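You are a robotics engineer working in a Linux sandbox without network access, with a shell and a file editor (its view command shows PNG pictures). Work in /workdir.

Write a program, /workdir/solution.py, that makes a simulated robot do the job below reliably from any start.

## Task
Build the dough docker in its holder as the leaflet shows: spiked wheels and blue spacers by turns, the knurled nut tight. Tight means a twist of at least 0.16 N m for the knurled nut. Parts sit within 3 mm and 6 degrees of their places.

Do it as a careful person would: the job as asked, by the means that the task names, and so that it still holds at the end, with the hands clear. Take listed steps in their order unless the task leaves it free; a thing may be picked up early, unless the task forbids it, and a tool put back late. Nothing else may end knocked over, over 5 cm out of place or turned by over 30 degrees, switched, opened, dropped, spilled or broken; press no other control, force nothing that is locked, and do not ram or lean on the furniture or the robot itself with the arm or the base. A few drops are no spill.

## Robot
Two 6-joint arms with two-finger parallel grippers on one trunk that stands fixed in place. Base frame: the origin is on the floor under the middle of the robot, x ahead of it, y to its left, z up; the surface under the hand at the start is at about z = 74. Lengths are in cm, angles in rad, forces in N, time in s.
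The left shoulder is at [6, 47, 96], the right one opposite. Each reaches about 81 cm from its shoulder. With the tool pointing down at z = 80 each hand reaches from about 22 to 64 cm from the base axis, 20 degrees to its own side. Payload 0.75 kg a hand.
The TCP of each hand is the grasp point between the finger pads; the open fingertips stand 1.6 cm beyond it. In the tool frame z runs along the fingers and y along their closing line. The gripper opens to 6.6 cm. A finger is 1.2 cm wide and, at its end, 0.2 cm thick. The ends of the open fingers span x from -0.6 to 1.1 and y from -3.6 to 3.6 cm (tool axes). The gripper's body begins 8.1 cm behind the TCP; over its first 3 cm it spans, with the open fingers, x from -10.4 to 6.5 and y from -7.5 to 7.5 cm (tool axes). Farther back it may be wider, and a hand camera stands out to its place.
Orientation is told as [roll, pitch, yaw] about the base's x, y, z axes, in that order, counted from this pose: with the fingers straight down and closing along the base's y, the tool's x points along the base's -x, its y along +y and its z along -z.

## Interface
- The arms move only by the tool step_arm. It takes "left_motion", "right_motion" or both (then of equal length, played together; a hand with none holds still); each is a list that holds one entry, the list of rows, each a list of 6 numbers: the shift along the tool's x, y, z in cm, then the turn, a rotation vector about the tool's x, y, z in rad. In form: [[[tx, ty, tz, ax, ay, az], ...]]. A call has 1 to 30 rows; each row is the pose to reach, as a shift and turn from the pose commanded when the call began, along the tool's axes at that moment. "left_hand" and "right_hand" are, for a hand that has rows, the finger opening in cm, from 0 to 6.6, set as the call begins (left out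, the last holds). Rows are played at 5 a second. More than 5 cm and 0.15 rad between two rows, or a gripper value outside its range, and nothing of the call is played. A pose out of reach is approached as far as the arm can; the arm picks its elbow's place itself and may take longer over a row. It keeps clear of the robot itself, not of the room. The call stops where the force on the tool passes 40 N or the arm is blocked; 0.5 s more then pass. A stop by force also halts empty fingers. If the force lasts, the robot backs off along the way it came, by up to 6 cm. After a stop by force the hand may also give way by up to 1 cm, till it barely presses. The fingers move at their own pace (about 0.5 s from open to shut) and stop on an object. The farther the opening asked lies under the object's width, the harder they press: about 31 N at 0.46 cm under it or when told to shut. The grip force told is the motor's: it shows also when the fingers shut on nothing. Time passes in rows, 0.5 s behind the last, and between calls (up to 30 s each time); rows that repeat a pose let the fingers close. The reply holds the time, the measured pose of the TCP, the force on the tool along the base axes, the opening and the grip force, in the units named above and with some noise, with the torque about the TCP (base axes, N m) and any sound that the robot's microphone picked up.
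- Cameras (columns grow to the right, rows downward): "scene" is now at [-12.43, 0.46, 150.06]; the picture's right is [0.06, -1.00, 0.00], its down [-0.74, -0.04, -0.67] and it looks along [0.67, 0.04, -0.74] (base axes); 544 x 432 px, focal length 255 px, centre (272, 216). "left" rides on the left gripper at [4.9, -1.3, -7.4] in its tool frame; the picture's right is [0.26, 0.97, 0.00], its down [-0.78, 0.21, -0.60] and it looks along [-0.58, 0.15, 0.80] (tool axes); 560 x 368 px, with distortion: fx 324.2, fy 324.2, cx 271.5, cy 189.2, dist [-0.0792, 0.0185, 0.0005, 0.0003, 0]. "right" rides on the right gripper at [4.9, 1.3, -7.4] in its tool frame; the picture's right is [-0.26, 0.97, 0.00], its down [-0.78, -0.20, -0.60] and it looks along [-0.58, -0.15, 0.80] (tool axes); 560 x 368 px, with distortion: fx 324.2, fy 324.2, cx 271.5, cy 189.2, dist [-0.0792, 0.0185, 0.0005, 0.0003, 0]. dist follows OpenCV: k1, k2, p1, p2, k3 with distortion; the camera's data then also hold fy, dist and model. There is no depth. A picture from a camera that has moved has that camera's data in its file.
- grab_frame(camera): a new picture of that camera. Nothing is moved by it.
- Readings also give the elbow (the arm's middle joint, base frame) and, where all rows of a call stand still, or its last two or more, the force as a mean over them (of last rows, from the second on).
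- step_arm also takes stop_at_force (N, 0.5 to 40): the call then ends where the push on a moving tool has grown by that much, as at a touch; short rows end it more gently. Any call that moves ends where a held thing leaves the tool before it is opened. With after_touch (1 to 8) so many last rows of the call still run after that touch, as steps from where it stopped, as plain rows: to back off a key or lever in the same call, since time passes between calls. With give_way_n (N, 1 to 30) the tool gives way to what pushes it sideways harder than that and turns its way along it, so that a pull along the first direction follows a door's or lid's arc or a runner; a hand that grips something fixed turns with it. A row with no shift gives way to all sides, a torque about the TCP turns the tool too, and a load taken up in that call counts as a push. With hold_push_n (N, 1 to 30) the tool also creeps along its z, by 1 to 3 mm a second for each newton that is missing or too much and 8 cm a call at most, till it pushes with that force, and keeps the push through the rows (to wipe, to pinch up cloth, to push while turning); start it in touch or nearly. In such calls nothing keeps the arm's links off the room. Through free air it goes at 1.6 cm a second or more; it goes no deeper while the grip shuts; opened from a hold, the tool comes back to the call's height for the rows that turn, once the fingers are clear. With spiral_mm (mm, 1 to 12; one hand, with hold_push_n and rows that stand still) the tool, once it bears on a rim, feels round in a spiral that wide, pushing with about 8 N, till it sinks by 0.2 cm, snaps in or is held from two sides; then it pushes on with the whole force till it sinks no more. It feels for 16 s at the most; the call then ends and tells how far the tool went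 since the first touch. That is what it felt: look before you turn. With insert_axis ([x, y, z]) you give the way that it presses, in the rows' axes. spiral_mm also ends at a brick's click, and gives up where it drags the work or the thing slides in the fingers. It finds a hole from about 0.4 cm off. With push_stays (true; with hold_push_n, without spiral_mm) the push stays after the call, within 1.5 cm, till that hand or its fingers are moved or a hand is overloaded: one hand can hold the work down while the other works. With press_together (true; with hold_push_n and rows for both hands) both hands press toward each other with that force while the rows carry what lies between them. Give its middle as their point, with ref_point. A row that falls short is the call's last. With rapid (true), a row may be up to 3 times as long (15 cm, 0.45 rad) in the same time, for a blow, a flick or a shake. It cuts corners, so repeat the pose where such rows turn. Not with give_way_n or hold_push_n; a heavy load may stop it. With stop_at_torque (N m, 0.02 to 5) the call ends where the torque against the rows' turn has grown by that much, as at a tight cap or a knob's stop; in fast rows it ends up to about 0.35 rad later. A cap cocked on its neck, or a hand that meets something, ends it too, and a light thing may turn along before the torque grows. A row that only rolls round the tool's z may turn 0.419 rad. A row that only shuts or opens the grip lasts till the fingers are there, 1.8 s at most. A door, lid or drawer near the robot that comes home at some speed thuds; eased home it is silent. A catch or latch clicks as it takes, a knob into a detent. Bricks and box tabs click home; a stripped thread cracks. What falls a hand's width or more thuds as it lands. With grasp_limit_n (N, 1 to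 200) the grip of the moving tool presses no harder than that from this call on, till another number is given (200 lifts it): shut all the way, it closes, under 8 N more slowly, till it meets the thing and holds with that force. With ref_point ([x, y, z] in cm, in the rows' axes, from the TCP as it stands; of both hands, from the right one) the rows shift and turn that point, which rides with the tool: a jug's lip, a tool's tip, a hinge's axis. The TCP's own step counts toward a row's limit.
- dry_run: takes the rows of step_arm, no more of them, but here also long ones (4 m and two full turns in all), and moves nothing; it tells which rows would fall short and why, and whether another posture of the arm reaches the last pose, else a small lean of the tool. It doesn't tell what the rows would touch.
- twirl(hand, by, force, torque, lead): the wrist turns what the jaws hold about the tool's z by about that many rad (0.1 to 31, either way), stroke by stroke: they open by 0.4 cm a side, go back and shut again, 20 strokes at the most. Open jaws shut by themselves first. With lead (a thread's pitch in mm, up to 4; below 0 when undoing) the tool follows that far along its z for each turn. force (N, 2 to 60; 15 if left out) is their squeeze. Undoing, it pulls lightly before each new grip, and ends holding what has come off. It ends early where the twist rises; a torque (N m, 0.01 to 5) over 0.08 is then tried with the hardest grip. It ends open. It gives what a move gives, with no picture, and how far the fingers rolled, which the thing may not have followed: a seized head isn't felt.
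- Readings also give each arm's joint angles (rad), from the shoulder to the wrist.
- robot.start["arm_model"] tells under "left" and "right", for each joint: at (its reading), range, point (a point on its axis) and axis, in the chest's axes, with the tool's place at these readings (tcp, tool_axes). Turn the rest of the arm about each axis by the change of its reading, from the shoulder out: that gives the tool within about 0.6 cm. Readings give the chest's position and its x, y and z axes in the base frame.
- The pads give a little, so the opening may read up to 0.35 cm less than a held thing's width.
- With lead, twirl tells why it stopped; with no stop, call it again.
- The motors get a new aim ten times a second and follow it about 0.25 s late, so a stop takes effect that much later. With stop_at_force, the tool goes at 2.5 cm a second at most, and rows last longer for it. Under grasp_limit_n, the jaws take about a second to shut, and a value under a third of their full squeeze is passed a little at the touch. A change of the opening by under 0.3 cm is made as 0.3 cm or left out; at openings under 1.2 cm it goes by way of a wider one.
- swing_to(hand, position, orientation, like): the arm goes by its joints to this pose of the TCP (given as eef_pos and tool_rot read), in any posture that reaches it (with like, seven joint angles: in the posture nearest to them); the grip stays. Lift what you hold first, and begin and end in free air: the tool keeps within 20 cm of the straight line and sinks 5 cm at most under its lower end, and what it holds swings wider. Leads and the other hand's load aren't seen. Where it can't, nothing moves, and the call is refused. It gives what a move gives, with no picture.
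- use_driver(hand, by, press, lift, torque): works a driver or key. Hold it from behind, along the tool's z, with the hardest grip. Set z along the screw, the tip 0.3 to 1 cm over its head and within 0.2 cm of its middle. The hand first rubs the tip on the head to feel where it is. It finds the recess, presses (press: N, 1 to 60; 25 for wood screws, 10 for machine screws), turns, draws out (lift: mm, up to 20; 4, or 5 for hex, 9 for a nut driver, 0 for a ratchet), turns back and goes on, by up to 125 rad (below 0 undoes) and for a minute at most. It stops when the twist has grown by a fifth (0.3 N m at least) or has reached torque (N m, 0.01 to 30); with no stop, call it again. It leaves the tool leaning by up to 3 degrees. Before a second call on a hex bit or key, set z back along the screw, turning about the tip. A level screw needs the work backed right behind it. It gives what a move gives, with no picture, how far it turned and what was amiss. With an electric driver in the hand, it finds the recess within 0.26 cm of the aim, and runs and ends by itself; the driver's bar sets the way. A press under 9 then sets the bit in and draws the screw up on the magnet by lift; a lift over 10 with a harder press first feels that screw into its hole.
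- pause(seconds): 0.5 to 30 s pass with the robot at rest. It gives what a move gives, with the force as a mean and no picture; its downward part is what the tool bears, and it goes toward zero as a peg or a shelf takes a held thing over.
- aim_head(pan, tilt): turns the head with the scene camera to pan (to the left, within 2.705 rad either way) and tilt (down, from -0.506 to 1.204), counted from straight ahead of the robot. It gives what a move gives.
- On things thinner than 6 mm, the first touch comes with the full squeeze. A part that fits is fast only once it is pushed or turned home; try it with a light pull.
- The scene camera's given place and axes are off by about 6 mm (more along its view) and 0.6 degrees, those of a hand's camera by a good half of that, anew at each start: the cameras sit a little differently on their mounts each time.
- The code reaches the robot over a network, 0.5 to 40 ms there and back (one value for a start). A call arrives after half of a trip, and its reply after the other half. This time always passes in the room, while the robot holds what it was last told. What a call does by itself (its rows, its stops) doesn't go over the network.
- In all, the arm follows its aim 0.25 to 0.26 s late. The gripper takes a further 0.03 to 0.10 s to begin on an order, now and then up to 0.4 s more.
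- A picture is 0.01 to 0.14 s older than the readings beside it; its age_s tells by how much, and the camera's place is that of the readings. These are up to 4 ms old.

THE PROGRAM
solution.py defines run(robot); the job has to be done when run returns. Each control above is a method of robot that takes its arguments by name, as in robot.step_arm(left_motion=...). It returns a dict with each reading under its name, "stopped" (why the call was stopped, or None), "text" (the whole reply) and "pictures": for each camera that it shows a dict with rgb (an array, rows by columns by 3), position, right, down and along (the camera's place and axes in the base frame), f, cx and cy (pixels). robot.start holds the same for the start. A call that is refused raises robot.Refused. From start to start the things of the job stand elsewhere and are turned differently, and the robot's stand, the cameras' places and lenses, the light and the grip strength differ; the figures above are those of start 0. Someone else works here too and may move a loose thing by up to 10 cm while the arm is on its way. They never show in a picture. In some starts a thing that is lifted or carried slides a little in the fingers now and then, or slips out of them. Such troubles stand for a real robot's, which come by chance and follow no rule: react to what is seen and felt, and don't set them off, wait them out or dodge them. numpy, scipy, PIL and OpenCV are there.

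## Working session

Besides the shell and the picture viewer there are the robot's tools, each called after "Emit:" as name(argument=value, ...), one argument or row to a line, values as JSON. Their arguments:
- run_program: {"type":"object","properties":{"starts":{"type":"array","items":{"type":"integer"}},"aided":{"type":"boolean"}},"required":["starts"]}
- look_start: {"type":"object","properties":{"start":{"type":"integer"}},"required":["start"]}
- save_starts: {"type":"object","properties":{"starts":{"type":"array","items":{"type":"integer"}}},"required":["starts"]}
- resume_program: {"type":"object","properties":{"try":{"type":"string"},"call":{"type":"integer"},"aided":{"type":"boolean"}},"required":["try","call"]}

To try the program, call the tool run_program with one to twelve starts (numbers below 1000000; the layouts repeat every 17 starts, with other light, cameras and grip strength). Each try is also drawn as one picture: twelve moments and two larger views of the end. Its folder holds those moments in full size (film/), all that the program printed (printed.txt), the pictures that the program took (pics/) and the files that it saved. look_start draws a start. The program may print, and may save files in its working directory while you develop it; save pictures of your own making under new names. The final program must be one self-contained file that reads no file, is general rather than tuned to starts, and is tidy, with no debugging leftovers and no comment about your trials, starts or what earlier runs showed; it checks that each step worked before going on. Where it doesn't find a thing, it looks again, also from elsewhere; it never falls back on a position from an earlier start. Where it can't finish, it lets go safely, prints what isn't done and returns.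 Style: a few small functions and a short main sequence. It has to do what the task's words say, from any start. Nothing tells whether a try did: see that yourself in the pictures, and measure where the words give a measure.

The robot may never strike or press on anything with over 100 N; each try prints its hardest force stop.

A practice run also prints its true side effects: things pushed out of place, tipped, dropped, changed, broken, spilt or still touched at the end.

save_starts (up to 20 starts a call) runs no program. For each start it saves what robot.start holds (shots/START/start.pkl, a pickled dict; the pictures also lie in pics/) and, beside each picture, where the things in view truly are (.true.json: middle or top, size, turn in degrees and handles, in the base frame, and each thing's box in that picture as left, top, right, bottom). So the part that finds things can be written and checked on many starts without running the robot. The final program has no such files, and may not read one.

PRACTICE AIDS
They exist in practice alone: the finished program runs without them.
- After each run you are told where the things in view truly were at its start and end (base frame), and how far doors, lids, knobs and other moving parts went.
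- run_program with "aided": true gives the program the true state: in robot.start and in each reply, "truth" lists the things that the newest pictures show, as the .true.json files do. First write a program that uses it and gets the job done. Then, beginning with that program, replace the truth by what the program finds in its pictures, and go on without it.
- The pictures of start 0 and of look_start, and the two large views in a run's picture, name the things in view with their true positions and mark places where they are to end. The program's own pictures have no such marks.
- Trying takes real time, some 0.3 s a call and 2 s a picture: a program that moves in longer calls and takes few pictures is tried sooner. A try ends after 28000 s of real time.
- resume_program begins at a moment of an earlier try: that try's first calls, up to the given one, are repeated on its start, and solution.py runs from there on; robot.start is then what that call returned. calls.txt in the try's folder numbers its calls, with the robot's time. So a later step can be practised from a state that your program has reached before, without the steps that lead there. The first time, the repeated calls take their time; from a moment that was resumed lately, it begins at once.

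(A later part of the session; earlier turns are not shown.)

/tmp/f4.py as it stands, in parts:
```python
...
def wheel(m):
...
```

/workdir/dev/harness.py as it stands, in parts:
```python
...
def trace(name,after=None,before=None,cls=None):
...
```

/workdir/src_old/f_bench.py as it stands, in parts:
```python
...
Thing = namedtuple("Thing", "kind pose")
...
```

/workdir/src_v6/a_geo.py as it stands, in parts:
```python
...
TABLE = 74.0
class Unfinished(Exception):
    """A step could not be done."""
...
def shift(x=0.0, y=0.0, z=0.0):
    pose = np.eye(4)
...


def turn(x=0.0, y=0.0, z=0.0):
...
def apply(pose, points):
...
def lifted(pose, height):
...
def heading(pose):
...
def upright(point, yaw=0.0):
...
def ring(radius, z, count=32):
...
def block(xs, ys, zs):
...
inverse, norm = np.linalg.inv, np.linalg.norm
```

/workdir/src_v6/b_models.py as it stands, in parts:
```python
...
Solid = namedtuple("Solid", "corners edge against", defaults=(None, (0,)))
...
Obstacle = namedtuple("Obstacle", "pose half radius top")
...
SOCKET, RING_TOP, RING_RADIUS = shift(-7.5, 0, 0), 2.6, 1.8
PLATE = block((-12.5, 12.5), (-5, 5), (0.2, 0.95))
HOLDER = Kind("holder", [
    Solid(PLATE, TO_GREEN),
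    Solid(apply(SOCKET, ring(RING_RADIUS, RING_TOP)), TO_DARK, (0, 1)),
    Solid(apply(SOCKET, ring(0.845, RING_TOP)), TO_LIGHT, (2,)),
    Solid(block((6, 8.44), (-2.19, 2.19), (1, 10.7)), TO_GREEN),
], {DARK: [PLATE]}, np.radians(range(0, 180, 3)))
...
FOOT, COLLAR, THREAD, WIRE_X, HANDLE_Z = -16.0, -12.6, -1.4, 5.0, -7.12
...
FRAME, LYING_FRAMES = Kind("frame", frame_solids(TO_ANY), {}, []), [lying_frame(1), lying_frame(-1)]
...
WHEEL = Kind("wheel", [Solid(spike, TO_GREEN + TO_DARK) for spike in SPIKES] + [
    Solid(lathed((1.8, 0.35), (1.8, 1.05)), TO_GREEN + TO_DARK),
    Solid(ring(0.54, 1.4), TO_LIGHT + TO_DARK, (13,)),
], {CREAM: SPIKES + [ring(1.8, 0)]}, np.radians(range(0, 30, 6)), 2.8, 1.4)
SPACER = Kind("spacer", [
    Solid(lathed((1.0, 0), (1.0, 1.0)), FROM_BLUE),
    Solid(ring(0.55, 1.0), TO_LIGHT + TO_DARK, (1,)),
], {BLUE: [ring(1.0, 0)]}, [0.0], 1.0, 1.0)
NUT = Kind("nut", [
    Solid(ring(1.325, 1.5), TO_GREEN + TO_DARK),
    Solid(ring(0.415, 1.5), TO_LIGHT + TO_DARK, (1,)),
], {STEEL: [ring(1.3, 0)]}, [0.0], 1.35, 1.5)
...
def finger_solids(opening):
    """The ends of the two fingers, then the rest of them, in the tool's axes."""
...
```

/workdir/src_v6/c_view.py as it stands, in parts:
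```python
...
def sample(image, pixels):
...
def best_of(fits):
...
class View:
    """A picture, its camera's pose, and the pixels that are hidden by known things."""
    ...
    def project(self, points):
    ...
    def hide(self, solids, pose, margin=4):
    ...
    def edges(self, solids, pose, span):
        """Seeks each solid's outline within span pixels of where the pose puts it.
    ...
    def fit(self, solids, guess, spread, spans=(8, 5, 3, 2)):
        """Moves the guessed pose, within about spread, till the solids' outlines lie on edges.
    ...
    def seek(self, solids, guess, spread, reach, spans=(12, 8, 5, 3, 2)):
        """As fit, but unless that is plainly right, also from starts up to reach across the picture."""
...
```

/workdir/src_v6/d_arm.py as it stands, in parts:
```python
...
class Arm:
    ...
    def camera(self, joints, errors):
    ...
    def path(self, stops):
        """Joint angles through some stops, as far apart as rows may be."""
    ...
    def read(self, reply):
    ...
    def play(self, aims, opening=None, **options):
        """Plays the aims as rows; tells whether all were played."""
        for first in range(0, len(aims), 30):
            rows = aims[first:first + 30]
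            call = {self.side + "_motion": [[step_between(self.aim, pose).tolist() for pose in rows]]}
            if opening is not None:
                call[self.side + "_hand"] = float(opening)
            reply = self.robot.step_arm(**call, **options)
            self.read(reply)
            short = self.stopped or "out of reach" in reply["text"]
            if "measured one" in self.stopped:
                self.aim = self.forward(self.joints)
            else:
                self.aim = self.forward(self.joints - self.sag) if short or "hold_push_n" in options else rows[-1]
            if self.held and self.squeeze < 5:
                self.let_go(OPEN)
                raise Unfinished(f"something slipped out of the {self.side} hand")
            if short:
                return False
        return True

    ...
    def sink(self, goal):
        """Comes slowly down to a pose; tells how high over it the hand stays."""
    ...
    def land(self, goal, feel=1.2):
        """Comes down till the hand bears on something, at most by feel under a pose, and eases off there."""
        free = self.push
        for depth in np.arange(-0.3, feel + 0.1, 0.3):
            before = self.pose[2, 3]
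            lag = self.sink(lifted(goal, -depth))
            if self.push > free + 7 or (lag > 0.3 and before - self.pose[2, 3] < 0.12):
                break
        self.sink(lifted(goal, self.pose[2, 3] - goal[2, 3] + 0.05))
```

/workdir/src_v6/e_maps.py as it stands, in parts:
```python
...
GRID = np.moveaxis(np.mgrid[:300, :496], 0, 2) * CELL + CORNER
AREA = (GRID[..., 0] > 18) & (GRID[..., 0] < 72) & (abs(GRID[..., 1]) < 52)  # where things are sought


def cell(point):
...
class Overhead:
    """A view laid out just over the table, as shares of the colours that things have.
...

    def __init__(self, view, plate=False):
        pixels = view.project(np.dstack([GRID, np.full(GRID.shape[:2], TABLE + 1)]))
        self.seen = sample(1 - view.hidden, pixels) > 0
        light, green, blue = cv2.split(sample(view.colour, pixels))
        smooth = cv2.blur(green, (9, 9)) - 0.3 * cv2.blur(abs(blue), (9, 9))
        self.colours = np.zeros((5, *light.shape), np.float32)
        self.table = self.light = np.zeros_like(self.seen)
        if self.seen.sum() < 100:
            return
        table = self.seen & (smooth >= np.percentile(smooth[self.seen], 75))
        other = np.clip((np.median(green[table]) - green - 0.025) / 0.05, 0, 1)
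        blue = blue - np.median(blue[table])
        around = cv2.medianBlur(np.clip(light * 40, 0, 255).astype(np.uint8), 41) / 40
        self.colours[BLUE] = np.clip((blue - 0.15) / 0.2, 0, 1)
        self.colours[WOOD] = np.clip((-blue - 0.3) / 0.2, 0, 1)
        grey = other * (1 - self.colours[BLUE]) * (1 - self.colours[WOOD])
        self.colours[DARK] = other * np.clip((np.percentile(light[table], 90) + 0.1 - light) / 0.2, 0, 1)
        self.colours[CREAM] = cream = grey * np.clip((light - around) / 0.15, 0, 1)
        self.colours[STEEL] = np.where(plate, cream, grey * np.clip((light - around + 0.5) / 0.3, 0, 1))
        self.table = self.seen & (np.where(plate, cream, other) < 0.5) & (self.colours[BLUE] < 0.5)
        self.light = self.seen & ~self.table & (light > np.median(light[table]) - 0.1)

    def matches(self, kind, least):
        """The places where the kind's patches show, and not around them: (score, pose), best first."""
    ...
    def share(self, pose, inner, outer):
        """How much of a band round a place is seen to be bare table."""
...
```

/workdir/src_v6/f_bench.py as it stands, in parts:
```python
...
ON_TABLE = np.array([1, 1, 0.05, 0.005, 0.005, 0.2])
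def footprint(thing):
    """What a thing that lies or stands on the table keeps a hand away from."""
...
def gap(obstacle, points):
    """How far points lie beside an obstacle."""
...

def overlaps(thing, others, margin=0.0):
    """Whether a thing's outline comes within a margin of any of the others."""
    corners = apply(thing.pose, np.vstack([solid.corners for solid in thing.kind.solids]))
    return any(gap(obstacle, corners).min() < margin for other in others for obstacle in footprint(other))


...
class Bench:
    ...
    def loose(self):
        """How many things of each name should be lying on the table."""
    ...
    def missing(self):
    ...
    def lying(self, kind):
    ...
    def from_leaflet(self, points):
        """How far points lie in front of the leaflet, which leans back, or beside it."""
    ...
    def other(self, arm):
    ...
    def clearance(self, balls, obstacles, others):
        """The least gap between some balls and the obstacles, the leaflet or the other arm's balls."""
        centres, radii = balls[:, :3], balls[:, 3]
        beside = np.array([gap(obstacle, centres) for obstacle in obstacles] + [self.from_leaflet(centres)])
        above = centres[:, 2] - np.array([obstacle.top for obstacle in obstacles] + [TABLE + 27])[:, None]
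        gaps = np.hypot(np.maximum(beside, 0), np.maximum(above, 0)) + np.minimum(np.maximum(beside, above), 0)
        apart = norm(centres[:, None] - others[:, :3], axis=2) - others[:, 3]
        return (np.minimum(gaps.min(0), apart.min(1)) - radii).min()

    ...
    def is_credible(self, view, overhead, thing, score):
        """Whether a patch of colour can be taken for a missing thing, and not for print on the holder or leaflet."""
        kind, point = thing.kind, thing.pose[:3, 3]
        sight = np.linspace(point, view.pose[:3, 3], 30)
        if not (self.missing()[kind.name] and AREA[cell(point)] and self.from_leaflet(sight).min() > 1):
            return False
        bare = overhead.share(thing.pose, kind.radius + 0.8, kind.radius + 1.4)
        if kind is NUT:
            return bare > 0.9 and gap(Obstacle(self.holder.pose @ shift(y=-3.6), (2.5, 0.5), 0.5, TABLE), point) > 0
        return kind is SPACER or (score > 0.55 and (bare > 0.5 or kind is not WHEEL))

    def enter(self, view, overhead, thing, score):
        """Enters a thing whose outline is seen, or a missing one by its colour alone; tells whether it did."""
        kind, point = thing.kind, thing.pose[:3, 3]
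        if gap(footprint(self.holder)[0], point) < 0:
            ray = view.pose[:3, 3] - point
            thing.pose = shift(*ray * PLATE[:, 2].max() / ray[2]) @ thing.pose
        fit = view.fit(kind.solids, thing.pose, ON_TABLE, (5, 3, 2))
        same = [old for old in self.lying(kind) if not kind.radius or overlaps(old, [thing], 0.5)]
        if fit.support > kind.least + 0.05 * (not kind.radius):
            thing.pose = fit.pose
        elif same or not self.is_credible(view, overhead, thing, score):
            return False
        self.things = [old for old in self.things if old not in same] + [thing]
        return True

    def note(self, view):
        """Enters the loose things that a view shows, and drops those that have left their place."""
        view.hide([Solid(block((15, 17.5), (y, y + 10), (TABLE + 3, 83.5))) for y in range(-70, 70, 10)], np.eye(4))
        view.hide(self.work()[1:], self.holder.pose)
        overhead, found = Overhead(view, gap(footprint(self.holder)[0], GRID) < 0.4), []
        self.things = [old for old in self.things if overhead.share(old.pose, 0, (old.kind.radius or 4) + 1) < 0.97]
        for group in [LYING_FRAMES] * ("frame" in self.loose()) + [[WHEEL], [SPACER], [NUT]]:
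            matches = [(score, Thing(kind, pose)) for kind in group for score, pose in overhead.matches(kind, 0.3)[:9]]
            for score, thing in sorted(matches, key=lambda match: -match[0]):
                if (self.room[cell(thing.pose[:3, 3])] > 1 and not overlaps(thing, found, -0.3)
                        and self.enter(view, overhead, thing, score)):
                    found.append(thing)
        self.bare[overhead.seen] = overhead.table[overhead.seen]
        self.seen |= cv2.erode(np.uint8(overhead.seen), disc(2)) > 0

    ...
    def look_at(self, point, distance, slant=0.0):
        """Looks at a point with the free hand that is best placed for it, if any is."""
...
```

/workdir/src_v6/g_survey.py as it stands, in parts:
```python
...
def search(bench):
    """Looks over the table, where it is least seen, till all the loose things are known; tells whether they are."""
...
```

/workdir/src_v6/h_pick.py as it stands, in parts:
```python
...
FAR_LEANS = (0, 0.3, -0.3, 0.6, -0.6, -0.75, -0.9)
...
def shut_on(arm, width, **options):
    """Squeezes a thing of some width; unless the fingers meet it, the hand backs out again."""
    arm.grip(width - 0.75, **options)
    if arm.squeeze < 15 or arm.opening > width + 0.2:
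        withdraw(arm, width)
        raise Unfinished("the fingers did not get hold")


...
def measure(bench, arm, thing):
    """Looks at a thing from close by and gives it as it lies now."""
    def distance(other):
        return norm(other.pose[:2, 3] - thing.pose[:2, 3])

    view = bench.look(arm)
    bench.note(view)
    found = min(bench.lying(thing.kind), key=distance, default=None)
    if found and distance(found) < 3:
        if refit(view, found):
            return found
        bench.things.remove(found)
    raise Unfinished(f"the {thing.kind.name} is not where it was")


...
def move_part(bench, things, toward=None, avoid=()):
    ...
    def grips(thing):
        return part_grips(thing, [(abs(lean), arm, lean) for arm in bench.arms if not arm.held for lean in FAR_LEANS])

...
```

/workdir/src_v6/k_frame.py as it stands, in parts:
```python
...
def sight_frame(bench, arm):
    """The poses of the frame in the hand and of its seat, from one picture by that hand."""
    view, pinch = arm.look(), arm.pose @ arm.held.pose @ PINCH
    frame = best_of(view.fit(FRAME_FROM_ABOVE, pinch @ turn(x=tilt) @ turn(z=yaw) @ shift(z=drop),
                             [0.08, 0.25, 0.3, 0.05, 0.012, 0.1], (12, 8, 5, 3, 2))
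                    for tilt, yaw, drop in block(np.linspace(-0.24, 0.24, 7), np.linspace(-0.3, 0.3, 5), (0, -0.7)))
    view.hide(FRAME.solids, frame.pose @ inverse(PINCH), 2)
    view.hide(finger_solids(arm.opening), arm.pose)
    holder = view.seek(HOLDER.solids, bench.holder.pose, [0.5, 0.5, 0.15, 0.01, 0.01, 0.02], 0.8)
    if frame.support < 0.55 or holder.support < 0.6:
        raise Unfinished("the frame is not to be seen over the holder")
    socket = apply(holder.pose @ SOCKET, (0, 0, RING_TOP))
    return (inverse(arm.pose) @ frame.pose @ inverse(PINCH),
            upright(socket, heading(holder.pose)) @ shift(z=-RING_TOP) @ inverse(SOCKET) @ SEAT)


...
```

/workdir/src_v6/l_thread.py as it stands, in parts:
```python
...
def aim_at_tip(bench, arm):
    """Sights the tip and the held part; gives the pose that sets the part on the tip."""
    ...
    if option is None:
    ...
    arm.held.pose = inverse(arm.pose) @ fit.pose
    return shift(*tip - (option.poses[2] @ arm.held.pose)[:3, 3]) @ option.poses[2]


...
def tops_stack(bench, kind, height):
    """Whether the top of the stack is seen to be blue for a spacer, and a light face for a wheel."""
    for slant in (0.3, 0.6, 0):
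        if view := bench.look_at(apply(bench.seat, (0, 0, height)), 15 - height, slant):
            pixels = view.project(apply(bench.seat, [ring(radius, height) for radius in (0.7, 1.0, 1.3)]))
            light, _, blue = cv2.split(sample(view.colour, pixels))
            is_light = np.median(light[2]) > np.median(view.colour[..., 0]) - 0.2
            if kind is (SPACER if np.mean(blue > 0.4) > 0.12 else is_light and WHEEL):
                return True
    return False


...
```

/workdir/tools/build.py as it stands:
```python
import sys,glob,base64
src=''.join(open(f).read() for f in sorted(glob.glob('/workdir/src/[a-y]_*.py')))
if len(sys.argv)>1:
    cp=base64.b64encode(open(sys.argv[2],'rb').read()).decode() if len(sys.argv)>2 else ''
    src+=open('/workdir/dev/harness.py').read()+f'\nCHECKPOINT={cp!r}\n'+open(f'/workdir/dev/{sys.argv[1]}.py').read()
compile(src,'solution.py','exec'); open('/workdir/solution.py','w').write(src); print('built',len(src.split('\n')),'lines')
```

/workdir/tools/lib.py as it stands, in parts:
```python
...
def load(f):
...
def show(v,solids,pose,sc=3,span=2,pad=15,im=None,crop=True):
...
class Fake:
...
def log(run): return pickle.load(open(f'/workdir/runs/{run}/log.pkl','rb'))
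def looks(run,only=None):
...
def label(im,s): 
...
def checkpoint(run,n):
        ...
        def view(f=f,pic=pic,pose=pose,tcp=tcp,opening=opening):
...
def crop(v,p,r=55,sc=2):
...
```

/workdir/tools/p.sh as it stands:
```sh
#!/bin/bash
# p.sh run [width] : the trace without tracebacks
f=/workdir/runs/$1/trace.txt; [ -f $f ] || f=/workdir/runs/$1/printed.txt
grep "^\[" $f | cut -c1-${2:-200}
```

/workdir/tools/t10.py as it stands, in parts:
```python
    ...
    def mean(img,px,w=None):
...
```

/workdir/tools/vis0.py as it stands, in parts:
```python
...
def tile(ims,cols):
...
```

```bash
cd /workdir; tools/p.sh 042_start35 220 | grep -n -E "SETBACK|INJECT|tops_stack|lies|mark" | head -40; ls runs/042_start35 | head -30
```

```text
12:[24 58s] == mark find the things
16:[35 76s] SETBACK the fingers did not get hold @ attempt>set_frame>bring_holder>move_part>pick>take>shut_on
46:[212 464s] == mark bring_holder
54:[237 506s] == mark hand_over
60:[256 537s] == mark set the frame in the holder
61:[258 539s]   tops_stack True ([27.7, 5.2, 74.5], -3.0, 0) ([34.7, 10.2, 83.2], 97.0, 0)
62:[258 539s] == mark put on wheel 1
74:[287 580s]   tops_stack True ([35.7, 1.3, 79.1], 128.0, 1) ([34.7, 10.2, 83.2], 97.0, 1)
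75:[287 580s] == mark put on spacer 1
81:[304 605s] INJECT wheel 3 [34.08  0.3  94.87]
82:[307 607s]   lies ([35.7, 1.3, 79.1], 128.0, 2) holder ([34.8, 8.7, 79.4], 97.0, 0)
83:[307 607s] SETBACK something slipped out of the left hand @ attempt>thread_part>guide_down>slip_on>slide>follow>play>play
90:[323 631s] SETBACK the fingers did not get hold @ attempt>thread_part>fetch>pick>take>shut_on
106:[357 674s]   tops_stack True ([35.6, 1.3, 80.3], -105.0, 180) ([34.6, 10.2, 83.2], 97.0, 0)
107:[357 674s] == mark put on wheel 2
119:[383 706s]   tops_stack True ([35.8, 1.3, 81.5], -22.0, 1) ([34.6, 10.2, 83.2], 97.0, 1)
120:[383 706s] == mark put on spacer 2
132:[413 744s]   tops_stack True ([35.7, 1.2, 82.7], 134.0, 0) ([34.6, 10.1, 83.2], 97.0, 0)
133:[413 744s] == mark put on wheel 3
149:[458 798s]   tops_stack False ([35.7, 1.2, 83.9], 27.0, 0) ([34.6, 10.1, 83.2], 97.0, 0)
151:[610 1071s] == mark put on spacer 3
154:[623 1088s] SETBACK the fingers did not get hold @ attempt>thread_part>fetch>pick>take>shut_on
161:[639 1116s] SETBACK the fingers did not get hold @ attempt>thread_part>fetch>pick>take>shut_on
166:[645 1130s] SETBACK the wheel is not where it was @ attempt>thread_part>fetch>pick>measure
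182:[676 1178s]   tops_stack True ([35.7, 1.2, 85.1], -30.0, 0) ([34.7, 10.1, 83.2], 97.0, 0)
183:[676 1178s] == mark put on wheel 4
185:[679 1188s] SETBACK no free way for the right arm @ attempt>thread_part>fetch>move_part>pick>travel>route
192:[687 1206s] SETBACK no part is to be had that is needed now @ attempt>thread_part>fetch>move_part
197:[691 1216s] SETBACK no part is to be had that is needed now @ attempt>thread_part>fetch>move_part
219:[746 1299s]   tops_stack True ([35.7, 1.2, 86.2], 110.0, 0) ([34.6, 10.1, 83.2], 97.0, 0)
220:[746 1299s] == mark put on spacer 4
224:[758 1320s] INJECT wheel 9 [ 36.97   9.5  102.32]
225:[761 1323s]   lies ([35.5, 12.0, 75.9], 131.0, 0) holder ([34.8, 8.7, 79.4], 97.0, 0)
226:[761 1323s] SETBACK something slipped out of the left hand @ attempt>thread_part>guide_down>slip_on>aim_at_tip>sight_tip>travel>follow>play>play
233:[776 1346s] SETBACK the fingers did not get hold @ attempt>thread_part>fetch>pick>take>shut_on
240:[791 1370s] SETBACK the fingers did not get hold @ attempt>thread_part>fetch>pick>take>shut_on
247:[806 1394s] SETBACK the fingers did not get hold @ attempt>thread_part>fetch>pick>take>shut_on
254:[821 1417s] SETBACK the fingers did not get hold @ attempt>thread_part>fetch>pick>take>shut_on
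261:[836 1442s] SETBACK the fingers did not get hold @ attempt>thread_part>fetch>pick>take>shut_on
270:[851 1469s] SETBACK the fingers did not get hold @ attempt>thread_part>fetch>pick>take>shut_on
calls.txt
cp_212.bin
cp_237.bin
cp_24.bin
cp_256.bin
cp_258.bin
cp_287.bin
cp_357.bin
cp_383.bin
cp_413.bin
cp_610.bin
cp_676.bin
cp_746.bin
film
film.png
log.pkl
pics
printed.txt
solution.py
trace.txt
```

```bash
cd /workdir; cat > tools/t47.py <<'EOF'
# collects the views of tops_stack
exec(open('/workdir/tools/lib.py').read())
import re
out=[]
for run in sorted(os.listdir('/workdir/runs')):
    if not re.match('04[012]_',run) or not os.path.exists(f'/workdir/runs/{run}/log.pkl'): continue
    T=open(f'/workdir/runs/{run}/trace.txt').read().split('\n')
    ns=[]
    for i,l in enumerate(T):
        m=re.match(r'\[(\d+) .*tops_stack (True|False)',l)
        if m:
            k=next((re.search('mark put on (wheel|spacer) (\d)',x) for x in T[i:] if 'mark put on' in x),None)
            if k: ns.append((int(m[1]),m[2],k[1],int(k[2])))
    if not ns: continue
    V=looks(run,[n[0] for n in ns]); cps=sorted(int(f.split('_')[-1][:-4]) for f in glob.glob(f'/workdir/runs/{run}/cp_*.bin'))
    for n,res,kind,k in ns:
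        if n not in V: continue
        b=checkpoint(run,min([c for c in cps if c>=n],default=cps[-1])); v=V[n]
        out.append((run,n,res,kind,k,v.file,{a:c for a,c in v.picture.items() if a!='rgb'},v.pose,v.tcp,v.opening,b.seat))
pickle.dump(out,open('/workdir/v/tops.pkl','wb')); print(len(out),Counter((o[2],o[3],o[4]) for o in out))
EOF
time python3 tools/t47.py
```

```text
200 Counter({('True', 'wheel', 1): 22, ('True', 'spacer', 1): 22, ('True', 'wheel', 2): 22, ('True', 'spacer', 2): 22, ('True', 'wheel', 3): 22, ('True', 'wheel', 4): 22, ('True', 'spacer', 3): 21, ('True', 'spacer', 4): 20, ('True', 'wheel', 5): 18, ('False', 'wheel', 4): 3, ('False', 'spacer', 3): 2, ('False', 'spacer', 2): 1, ('False', 'wheel', 5): 1, ('False', 'wheel', 2): 1, ('False', 'wheel', 3): 1})/workdir/tools/t47.py:12: SyntaxWarning: invalid escape sequence '\d'
  k=next((re.search('mark put on (wheel|spacer) (\d)',x) for x in T[i:] if 'mark put on' in x),None)

real	0m4.472s
user	0m4.464s
sys	0m0.164s
```

```bash
cd /workdir; cat > tools/t48.py <<'EOF'
exec(open('/workdir/tools/lib.py').read())
D=pickle.load(open('/workdir/v/tops.pkl','rb')); ims=[]
for run,n,res,kind,k,f,pic,pose,tcp,op,seat in D:
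    if not (kind=='wheel' and k==1 or res=='False'): continue
    v=View(dict(pic,rgb=cv2.imread(f)[:,:,::-1].copy()),pose); v.hide(finger_solids(op),tcp)
    h=COLLAR+(k-1)*2.4+(1.4 if kind=='wheel' else 2.4)
    im=crop(v,apply(seat,(0,0,h)),55,2)
    s=''
    if kind=='wheel':
        v.hide(FRAME.solids[5:7],seat,2) if 0 else 0
        t=time.time()
        fits=[v.seek(WHEEL.solids[:13],seat@shift(z=h-1.4)@turn(z=yaw),[.5,.5,.15,.02,.02,.1],.8,(8,5,3,2)) for yaw in WHEEL.turns[::2]]
        s=f'{best_of(fits).support:.2f} {time.time()-t:.0f}s'
    ims.append(label(im,f'{run[2:3]}/{run[9:]} {n} {res[0]} {kind[0]}{k} {s}'))
cv2.imwrite('/workdir/v/a.png',tile(ims,7))
EOF
time python3 tools/t48.py
```

```text
real	0m17.885s
user	0m17.996s
sys	0m0.072s
```

View /workdir/v/a.png

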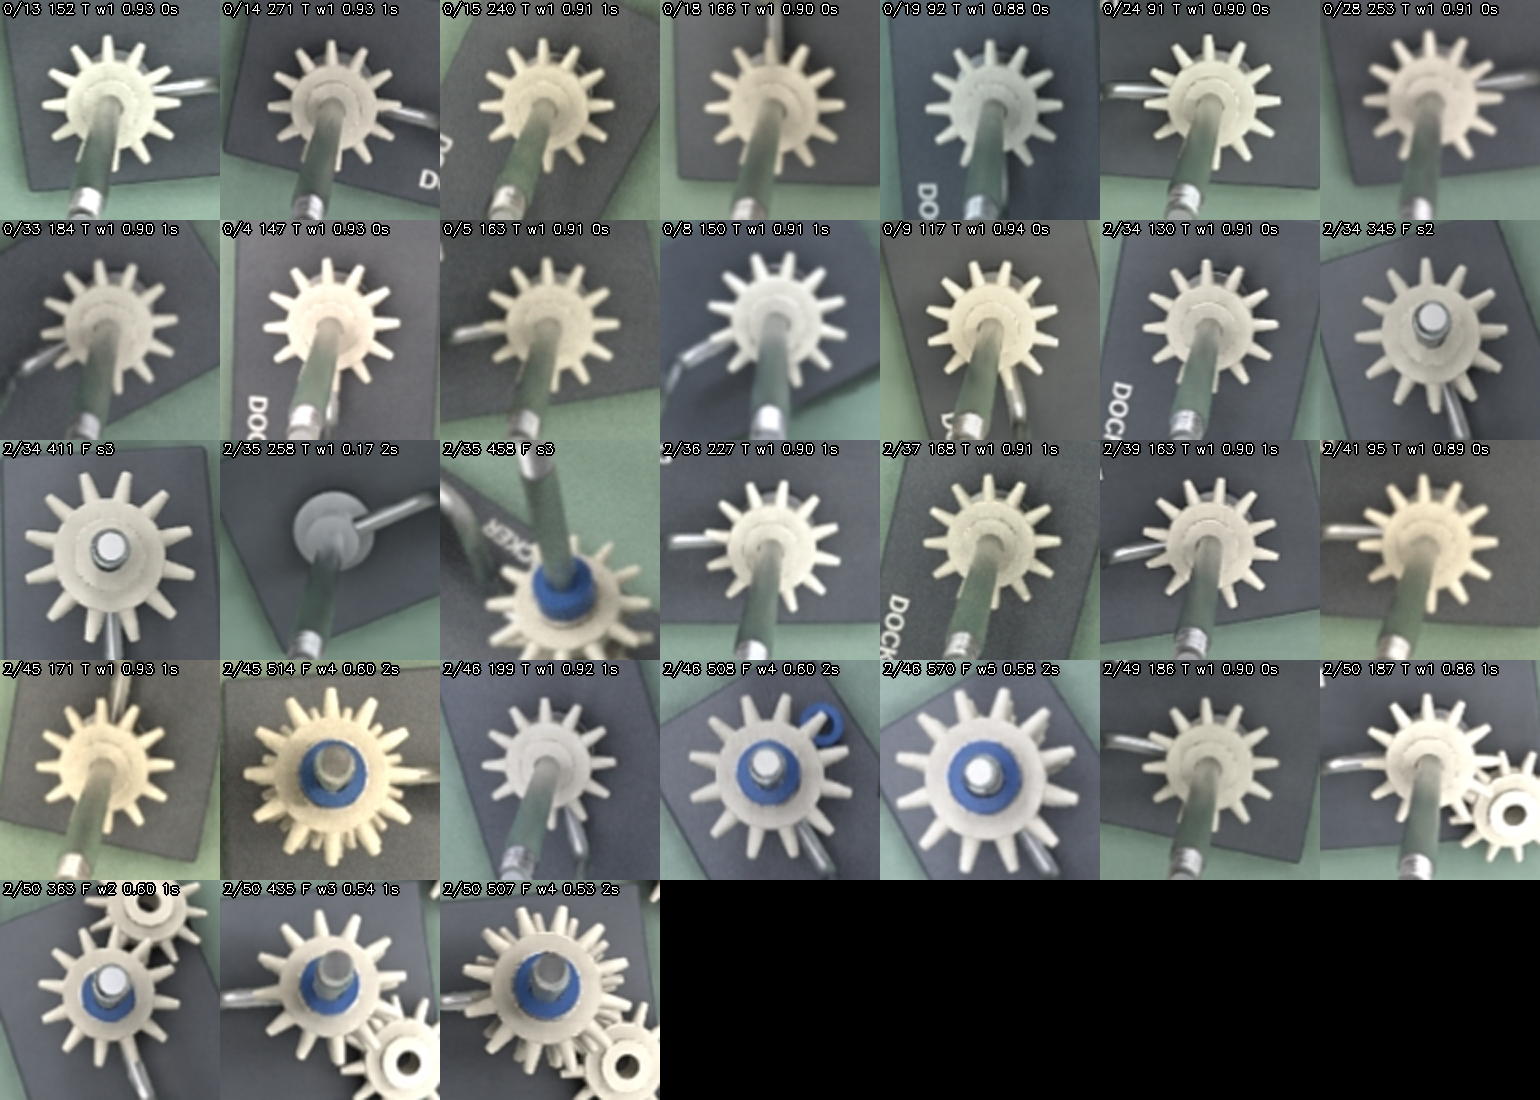

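```bash
cd /workdir; cat > tools/t49.py <<'EOF'
exec(open('/workdir/tools/lib.py').read())
D=pickle.load(open('/workdir/v/tops.pkl','rb')); R={}
for run,n,res,kind,k,f,pic,pose,tcp,op,seat in D:
    if kind!='wheel': continue
    v=View(dict(pic,rgb=cv2.imread(f)[:,:,::-1].copy()),pose); v.hide(finger_solids(op),tcp)
    h=COLLAR+(k-1)*2.4+1.4
    s=v.seek(WHEEL.solids,seat@shift(z=h-1.4),[.5,.5,.15,.02,.02,.2],.8).support
    R.setdefault((k,res),[]).append(round(float(s),2))
for k in R: print(k,sorted(R[k]))
EOF
time python3 tools/t49.py
```

```text
(1, 'True') [0.17, 0.3, 0.34, 0.62, 0.84, 0.84, 0.85, 0.86, 0.86, 0.87, 0.87, 0.88, 0.88, 0.88, 0.88, 0.88, 0.88, 0.89, 0.89, 0.89, 0.89, 0.92]
(2, 'True') [0.31, 0.33, 0.35, 0.66, 0.72, 0.75, 0.76, 0.77, 0.77, 0.79, 0.79, 0.8, 0.8, 0.81, 0.81, 0.81, 0.81, 0.82, 0.82, 0.82, 0.83, 0.84]
(3, 'True') [0.28, 0.3, 0.32, 0.34, 0.34, 0.68, 0.69, 0.75, 0.76, 0.76, 0.77, 0.79, 0.79, 0.8, 0.81, 0.81, 0.83, 0.83, 0.83, 0.84, 0.85, 0.85]
(4, 'True') [0.29, 0.35, 0.36, 0.61, 0.78, 0.79, 0.79, 0.81, 0.82, 0.82, 0.82, 0.83, 0.83, 0.84, 0.84, 0.85, 0.85, 0.86, 0.86, 0.86, 0.89, 0.9]
(5, 'True') [0.28, 0.29, 0.34, 0.79, 0.81, 0.81, 0.81, 0.82, 0.82, 0.82, 0.83, 0.85, 0.86, 0.87, 0.88, 0.88, 0.91, 0.93]
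(4, 'False') [0.26, 0.31, 0.58]
(5, 'False') [0.24]
(2, 'False') [0.59]
(3, 'False') [0.55]
real	0m37.484s
user	0m37.519s
sys	0m0.156s
```

```bash
cd /workdir; sed -i 's|s=v.seek(WHEEL.solids,seat@shift(z=h-1.4),\[.5,.5,.15,.02,.02,.2\],.8).support|s=best_of(v.seek(WHEEL.solids,upright(apply(seat,(0,0,h-1.4)),yaw),[.5,.5,.15,.02,.02,.1],.8) for yaw in WHEEL.turns[::2]).support|' tools/t49.py; time python3 tools/t49.py
```

```text
(1, 'True') [0.2, 0.85, 0.86, 0.86, 0.86, 0.87, 0.87, 0.88, 0.88, 0.88, 0.88, 0.88, 0.88, 0.88, 0.89, 0.89, 0.89, 0.89, 0.9, 0.9, 0.9, 0.91]
(2, 'True') [0.68, 0.73, 0.76, 0.77, 0.77, 0.79, 0.79, 0.79, 0.79, 0.79, 0.81, 0.81, 0.81, 0.81, 0.82, 0.82, 0.82, 0.82, 0.83, 0.83, 0.84, 0.84]
(3, 'True') [0.67, 0.73, 0.74, 0.76, 0.77, 0.77, 0.77, 0.77, 0.79, 0.8, 0.8, 0.8, 0.83, 0.83, 0.84, 0.84, 0.84, 0.84, 0.84, 0.85, 0.85, 0.87]
(4, 'True') [0.61, 0.78, 0.8, 0.8, 0.8, 0.81, 0.81, 0.81, 0.81, 0.83, 0.84, 0.84, 0.84, 0.85, 0.85, 0.85, 0.86, 0.87, 0.88, 0.89, 0.9, 0.9]
(5, 'True') [0.78, 0.79, 0.8, 0.81, 0.82, 0.82, 0.82, 0.83, 0.83, 0.84, 0.85, 0.86, 0.86, 0.87, 0.88, 0.89, 0.91, 0.92]
(4, 'False') [0.52, 0.57, 0.6]
(5, 'False') [0.57]
(2, 'False') [0.59]
(3, 'False') [0.54]
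real	2m4.324s
user	2m4.222s
sys	0m0.183s
```

```bash
cd /workdir; cat > /tmp/fix.py <<'EOF'
def sub(f,a,b):
    p='/workdir/src/'+f; s=open(p).read(); assert s.count(a)==1,(f,a,s.count(a)); open(p,'w').write(s.replace(a,b))
sub('h_pick.py','arm.squeeze < 15','arm.squeeze < 7')
sub('d_arm.py','self.held and self.squeeze < 5','self.held and self.squeeze < 4')
sub('d_arm.py','''        self.sink(lifted(goal, self.pose[2, 3] - goal[2, 3] + 0.05))
''','''        goal = lifted(goal, self.pose[2, 3] - goal[2, 3])
        if self.sink(lifted(goal, 0.05)) > 0.1:
            self.sink(goal)
''')
sub('e_maps.py','''AREA = (GRID[..., 0] > 18) & (GRID[..., 0] < 72) & (abs(GRID[..., 1]) < 52)  # where things are sought
''','''AREA = (GRID[..., 0] > 18) & (GRID[..., 0] < 72) & (abs(GRID[..., 1]) < 52)  # where things are sought
ROBOT_STAND = [Solid(block(xs, (y, y + 10), (TABLE + 3, 83.5))) for xs in ((5, 15), (15, 17.5)) for y in range(-70, 70, 10)]
''')
sub('e_maps.py','''plate=False):
''','''plate=False):
        view.hide(ROBOT_STAND, np.eye(4))
''')
sub('f_bench.py','''        view.hide([Solid(block((15, 17.5), (y, y + 10), (TABLE + 3, 83.5))) for y in range(-70, 70, 10)], np.eye(4))
''','')
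sub('f_bench.py','''        if not (self.missing()[kind.name] and AREA[cell(point)] and self.from_leaflet(sight).min() > 1):
            return False
        bare = overhead.share(thing.pose, kind.radius + 0.8, kind.radius + 1.4)
        if kind is NUT:
            return bare > 0.9 and gap(Obstacle(self.holder.pose @ shift(y=-3.6), (2.5, 0.5), 0.5, TABLE), point) > 0
        return kind is SPACER or (score > 0.55 and (bare > 0.5 or kind is not WHEEL))
''','''        if not (self.missing()[kind.name] and AREA[cell(point)] and self.from_leaflet(sight).min() > 1):
            return False
        bare = overhead.share(thing.pose, kind.radius + 0.8, kind.radius + 1.4)
        if kind in (WHEEL, NUT) and gap(Obstacle(self.holder.pose @ shift(y=-3.6), (2.5, 0.5), 0.5, TABLE), point) < 0:
            return False
        return bare > 0.9 if kind is NUT else kind is SPACER or (score > 0.55 and (bare > 0.5 or kind is not WHEEL))
'''.replace('kind in (WHEEL, NUT)','kind.name in ("wheel", "nut")'))
sub('f_bench.py','''    def enter(self, view, overhead, thing, score):''','''    def enter(self, view, overhead, thing, score, found):''')
sub('f_bench.py','''        same = [old for old in self.lying(kind) if not kind.radius or overlaps(old, [thing], 0.5)]
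''','''        same = [old for old in self.lying(kind) if old not in found and (not kind.radius or apart(old, thing) < 3)]
''')
sub('f_bench.py','''                if (self.room[cell(thing.pose[:3, 3])] > 1 and not overlaps(thing, found, -0.3)
                        and self.enter(view, overhead, thing, score)):
                    found.append(thing)
''','''                point = thing.pose[:3, 3]
                taken = any(not thing.kind.radius or gap(part, point) < 0.7 for other in found for part in footprint(other))
                if self.room[cell(point)] > 1 and not taken and self.enter(view, overhead, thing, score, found):
                    found.append(thing)
        self.things = [thing for thing in self.things
                       if thing in self.lying(thing.kind)[::-1][:self.loose()[thing.kind.name]]]
''')
sub('f_bench.py','''def overlaps(thing, others, margin=0.0):''','''def apart(thing, other):
    return norm((thing.pose - other.pose)[:2, 3])


def overlaps(thing, others, margin):''')
sub('f_bench.py','''        apart = norm(centres[:, None] - others[:, :3], axis=2) - others[:, 3]
        return (np.minimum(gaps.min(0), apart.min(1)) - radii).min()''','''        between = norm(centres[:, None] - others[:, :3], axis=2) - others[:, 3]
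        return (np.minimum(gaps.min(0), between.min(1)) - radii).min()''')
sub('h_pick.py','''    def distance(other):
        return norm(other.pose[:2, 3] - thing.pose[:2, 3])

''','')
sub('h_pick.py','''key=distance, default=None)
    if found and distance(found) < 3:''','''key=lambda other: apart(other, thing), default=None)
    if found and apart(found, thing) < 3:''')
sub('h_pick.py','''[(abs(lean), arm, lean) for arm in bench.arms if not arm.held for lean in FAR_LEANS])''','''[(abs(abs(lean) - 0.25), arm, lean)
                                  for arm in bench.arms if not arm.held for lean in FAR_LEANS])''')
sub('k_frame.py','''    if frame.support < 0.55 or holder.support < 0.6:
        raise Unfinished("the frame is not to be seen over the holder")
    socket = apply(holder.pose @ SOCKET, (0, 0, RING_TOP))
''','''    if frame.support < 0.42 or holder.support < 0.6:
        raise Unfinished("the frame is not to be seen over the holder")
    holder = view.fit([Solid(PLATE)] + HOLDER.solids[1:3], holder.pose, [0.3, 0.3, 0.02] + [1e-4] * 3, (5, 3, 2))
    socket = apply(holder.pose @ SOCKET, (0, 0, RING_TOP))
''')
sub('l_thread.py','''    return shift(*tip - (option.poses[2] @ arm.held.pose)[:3, 3]) @ option.poses[2]
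''','''    return upright(tip, heading(option.poses[2] @ arm.held.pose)) @ inverse(arm.held.pose)
''')
sub('l_thread.py','''    """Whether the top of the stack is seen to be blue for a spacer, and a light face for a wheel."""
    for slant in (0.3, 0.6, 0):
        if view := bench.look_at(apply(bench.seat, (0, 0, height)), 15 - height, slant):
            pixels = view.project(apply(bench.seat, [ring(radius, height) for radius in (0.7, 1.0, 1.3)]))
            light, _, blue = cv2.split(sample(view.colour, pixels))
            is_light = np.median(light[2]) > np.median(view.colour[..., 0]) - 0.2
            if kind is (SPACER if np.mean(blue > 0.4) > 0.12 else is_light and WHEEL):
                return True
    return False
''','''    """Whether the top of the stack is seen to be blue for a spacer, and spiked but not blue for a wheel."""
    top = bench.seat @ shift(z=height)
    for slant in (0.3, 0.6, 0):
        if view := bench.look_at(top[:3, 3], 15 - height, slant):
            pixels = view.project(apply(top, [ring(radius, 0) for radius in (0.7, 1.0, 1.3)]))
            is_blue = np.mean(sample(view.colour, pixels)[..., 2] > 0.4) > 0.12
            spiked = (view.seek(WHEEL.solids, lifted(top, -WHEEL.height) @ turn(z=yaw), [0.5, 0.5, 0.15, 0.02, 0.02, 0.1], 0.8)
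                      .support > 0.45 for yaw in WHEEL.turns[::2])
            if is_blue if kind is SPACER else not is_blue and any(spiked):
                return True
    return False
''')
EOF
python3 /tmp/fix.py && python3 tools/build.py && (time python3 tools/t40.py 040_start4 040_start5 040_start8 040_start9 040_start13 040_start14 040_start15 040_start18 040_start19 040_start24 040_start28 040_start33 042_start34 042_start35 042_start36 042_start37 042_start39 042_start40 042_start41 042_start44 042_start45 042_start46 042_start49 042_start50)
```

```text
built 1714 lines
040_start4 head:11 8:11 11:11 13:11 16:11 18:11 21:11 {} 0.8
040_start5 head:10 8:10 10:10 12:10 15:10 18:10 20:11 {} 0.8
040_start8 head:9 8:9 10:10 13:10 16:10 18:10 21:10 24:11 {} 0.9
040_start9 head:11 8:11 11:11 13:11 16:11 18:11 21:11 23:11 {} 0.8
040_start13 head:8 10:9 13:9 15:9 18:9 21:9 23:10 25:10 28:11 {} 0.8
040_start14 head:9 8:11 10:11 13:11 16:11 19:11 21:11 {} 0.9
040_start15 head:9 8:9 11:10 13:10 16:10 19:10 21:11 {} 0.9
040_start18 head:7 8:8 11:8 13:10 16:10 19:10 21:10 24:11 {} 0.9
040_start19 head:8 8:9 11:9 13:10 16:10 19:10 21:10 {'wheel': 1} 0.9
040_start24 head:11 8:11 11:11 13:11 16:11 19:11 21:11 {} 0.9
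040_start28 head:11 8:11 11:11 13:11 16:11 19:11 21:11 {} 0.8
040_start33 head:11 8:11 11:11 13:11 16:11 19:11 21:11 {} 0.8
042_start34 head:11 8:11 10:11 13:11 16:11 19:11 21:11 {} 0.8
042_start35 head:7 8:8 11:8 13:10 16:10 19:10 21:10 24:11 {} 0.7
042_start36 head:8 8:9 11:9 13:10 16:10 19:10 21:10 23:10 25:10 28:11 {} 0.8
042_start37 head:11 8:11 11:11 13:11 16:11 19:11 21:11 {} 0.8
042_start39 head:10 8:10 10:10 12:10 15:10 18:10 20:11 {} 0.8
042_start40 head:11 8:11 11:11 13:11 16:11 18:11 21:11 {} 0.8
042_start41 head:11 8:11 11:11 13:11 16:11 19:11 21:11 {} 0.8
042_start44 head:11 8:11 FALSE [('frame', [40.5, -47.9, 74.0])] 10:11 13:11 16:11 19:11 21:11 {} 0.8
042_start45 head:11 8:11 11:11 13:11 16:11 19:11 21:11 {} 0.8
042_start46 head:11 8:11 11:11 13:11 16:11 19:11 21:11 {} 0.8
042_start49 head:9 8:9 10:10 13:10 16:10 19:10 21:11 {} 0.8
042_start50 head:11 8:11 11:11 13:11 16:11 19:11 21:11 {} 0.8
real	2m35.822s
user	2m35.944s
sys	0m0.248s
```

```bash
cd /workdir; cat > tools/t50.py <<'EOF'
exec(open('/workdir/tools/lib.py').read())
ims=[]
for run,k in (('042_start44',8),('040_start19',21)):
    n=min(int(f.split('_')[-1][:-4]) for f in glob.glob(f'/workdir/runs/{run}/cp_*.bin'))
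    b=checkpoint(run,n); V=looks(run,range(8,n+1)); print([(t.kind.name,t.pose[:2,3].round(1).tolist()) for t in b.things if t.kind.name in('wheel','frame')]); b.things=[]
    for kk,v in V.items():
        if run=='042_start44' and kk!=8: continue
        a=b.left if v.side=='left' else b.right; v.pose=a.camera(v.joints,a.errors); b.note(v)
        im=v.picture['rgb'][:,:,::-1].copy(); im[v.hidden>0]//=2
        for t in b.things:
            show(v,t.kind.solids,t.pose,1,im=im,crop=False)
            if t.kind.name=='frame': print(kk,t.pose[:2,3],v.fit(t.kind.solids,t.pose,ON_TABLE,(2,)).support,len(v.edges(t.kind.solids,t.pose,2)[0]) if v.edges(t.kind.solids,t.pose,2) else 0,[round(float(s),2) for kind in LYING_FRAMES for s,_ in Overhead(v).matches(kind,.3)])
        ims.append(label(im,f'{run} {kk}'))
    print([(t.kind.name,t.pose[:2,3].round(1).tolist()) for t in b.things if t.kind.name in('wheel','frame')])
cv2.imwrite('/workdir/v/a.png',tile(ims,3))
EOF
python3 tools/t50.py
```

```text
[('wheel', [39.0, 12.5]), ('wheel', [44.2, 25.9]), ('wheel', [34.1, 22.8]), ('wheel', [52.6, 12.9]), ('frame', [41.0, -37.7]), ('wheel', [25.4, 13.7])]
8 [ 41.  -37.5] 0.2524752475247525 202 [0.7, 0.32, 0.51, 0.33]
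[('frame', [41.0, -37.5])]
[('frame', [39.9, -24.7]), ('wheel', [22.8, 18.5]), ('wheel', [53.6, 35.7]), ('wheel', [48.8, 15.9]), ('wheel', [36.1, 21.4]), ('wheel', [24.4, 40.5])]
8 [ 39.532 -24.588] 0.7078651685393258 178 [0.66, 0.4, 0.46, 0.42]
11 [ 39.532 -24.588] 0.0 0 []
13 [ 39.532 -24.588] 0.0 0 []
16 [ 39.532 -24.588] 0.5394736842105263 76 []
19 [ 39.966 -24.765] 0.6404494382022472 178 [0.35]
21 [ 39.857 -24.705] 0.6863905325443787 169 [0.61, 0.49]
[('wheel', [35.9, 21.1]), ('wheel', [53.8, 36.2]), ('wheel', [49.0, 16.1]), ('frame', [39.9, -24.7]), ('wheel', [22.8, 18.5])]
```

View /workdir/v/a.png

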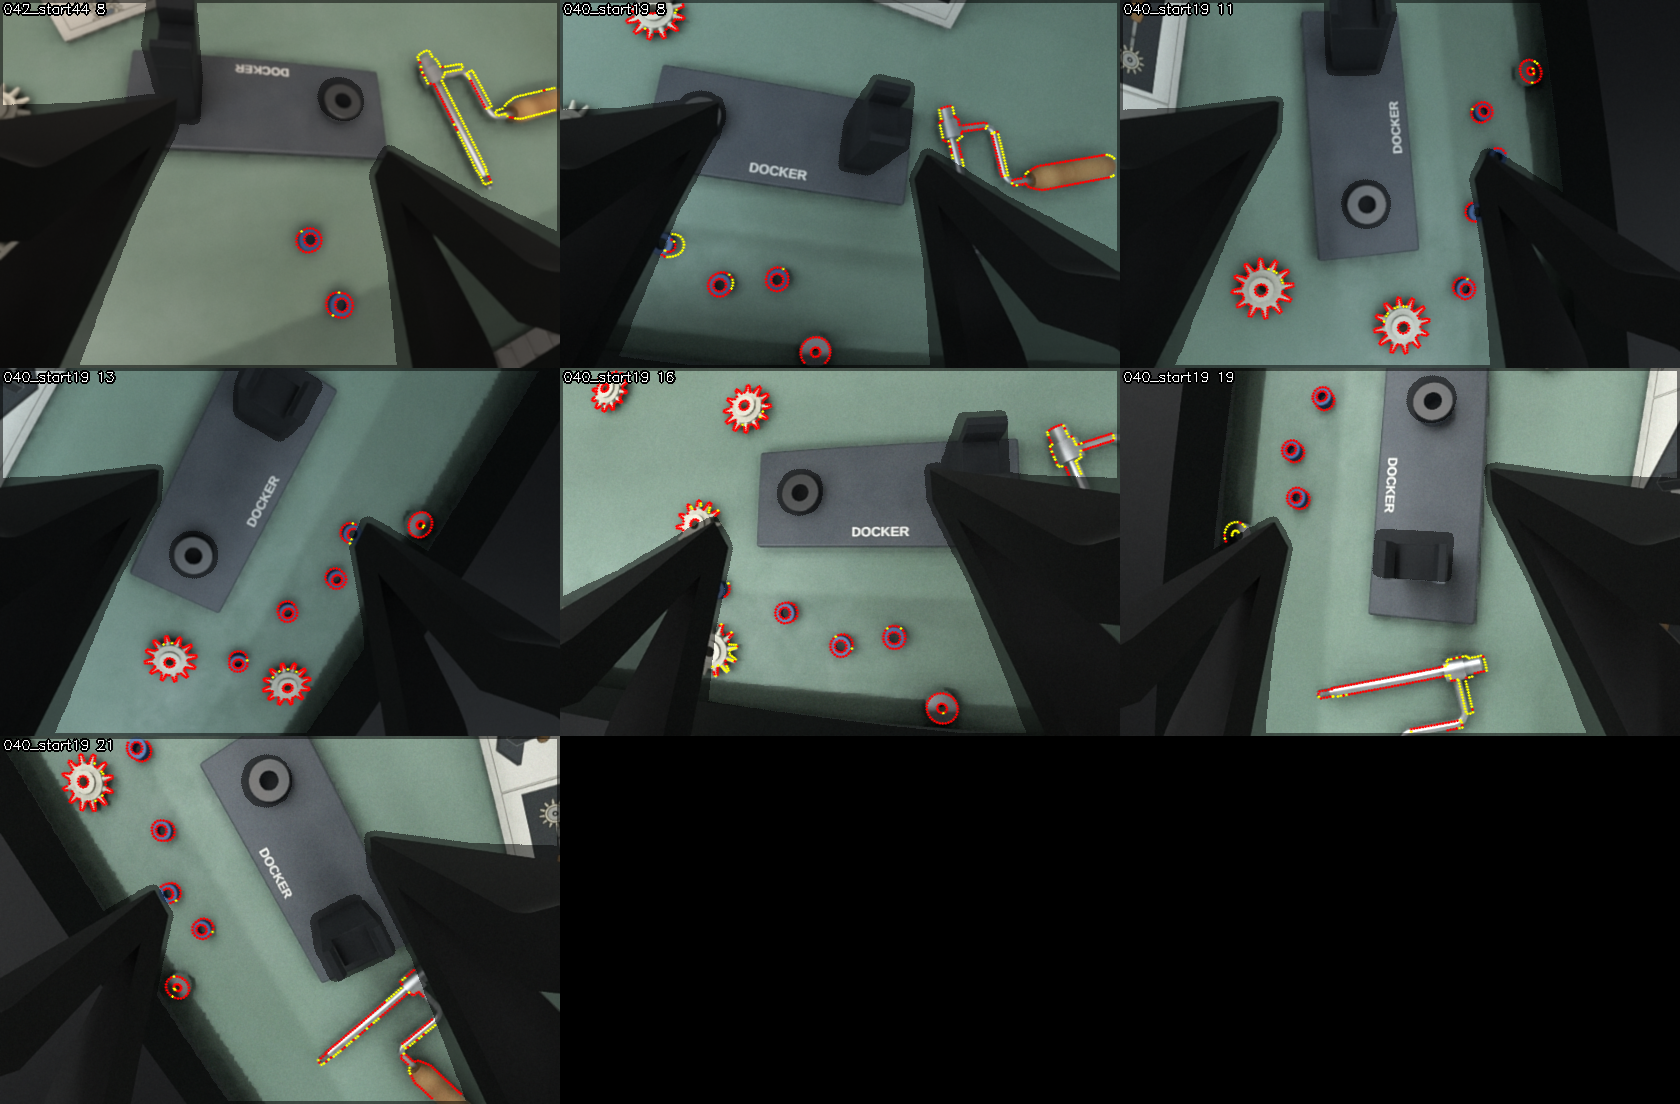

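```bash
cd /workdir; cat > /tmp/fix.py <<'EOF'
def sub(f,a,b):
    p='/workdir/src/'+f; s=open(p).read(); assert s.count(a)==1,(f,a,s.count(a)); open(p,'w').write(s.replace(a,b))
sub('f_bench.py','''            matches = [(score, Thing(kind, pose)) for kind in group for score, pose in overhead.matches(kind, 0.3)[:9]]
''','''            matches = [(score, Thing(kind, pose)) for kind in group
                       for score, pose in overhead.matches(kind, 0.3)[:9 if kind.radius else 1]]
''')
EOF
python3 /tmp/fix.py; head -3 /tmp/fix.py > /dev/null; head -2 /tmp/fix.py > tools/sub.py; python3 tools/t40.py 040_start19 042_start44; sed 's|/workdir/src/|/workdir/src_v6/|' tools/lib.py > /tmp/lib6.py; sed 's|/workdir/tools/lib.py|/tmp/lib6.py|' tools/t40.py > /tmp/t40_6.py; python3 /tmp/t40_6.py 040_start19 042_start44; tools/p.sh 040_start19 | head -12
```

```text
040_start19 head:8 8:9 11:9 13:10 16:10 19:10 21:10 {'wheel': 1} 0.8
042_start44 head:11 8:11 10:11 13:11 16:11 19:11 21:11 {} 0.8
040_start19 head:8 8:9 11:9 13:10 16:10 19:10 21:10 {'wheel': 1} 0.8
042_start44 head:11 8:11 FALSE [('frame', [40.5, -47.9, 74.0])] 10:11 13:11 16:11 19:11 21:11 {} 0.8
[6 6s]   locate_holder [39.34  1.09] -90.5 true ([38.0, 1.0, 79.4], -90.0, 0)
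[8 12s]   learn_from_holder True {4: 0.97}
[11 22s]   learn_from_holder True {4: 1.0}
[13 25s]   learn_from_holder True {4: 1.0}
[13 25s]   calibrate left [38.83  1.57] -89.8 true ([38.0, 1.0, 79.4], -90.0, 0)
[16 36s]   learn_from_holder True {4: 0.98}
[19 46s]   learn_from_holder True {4: 1.0}
[21 49s]   learn_from_holder True {4: 0.92}
[21 49s]   calibrate right [38.75  1.31] -89.3 true ([38.0, 1.0, 79.4], -90.0, 0)
[21 49s]   search True {'frame': 1, 'wheel': 5, 'spacer': 4, 'nut': 1}
[21 49s] == mark find the things
[21 49s] == mark bring_holder
```

```bash
cd /workdir; python3 tools/build.py all
```

```text
built 1867 lines
```

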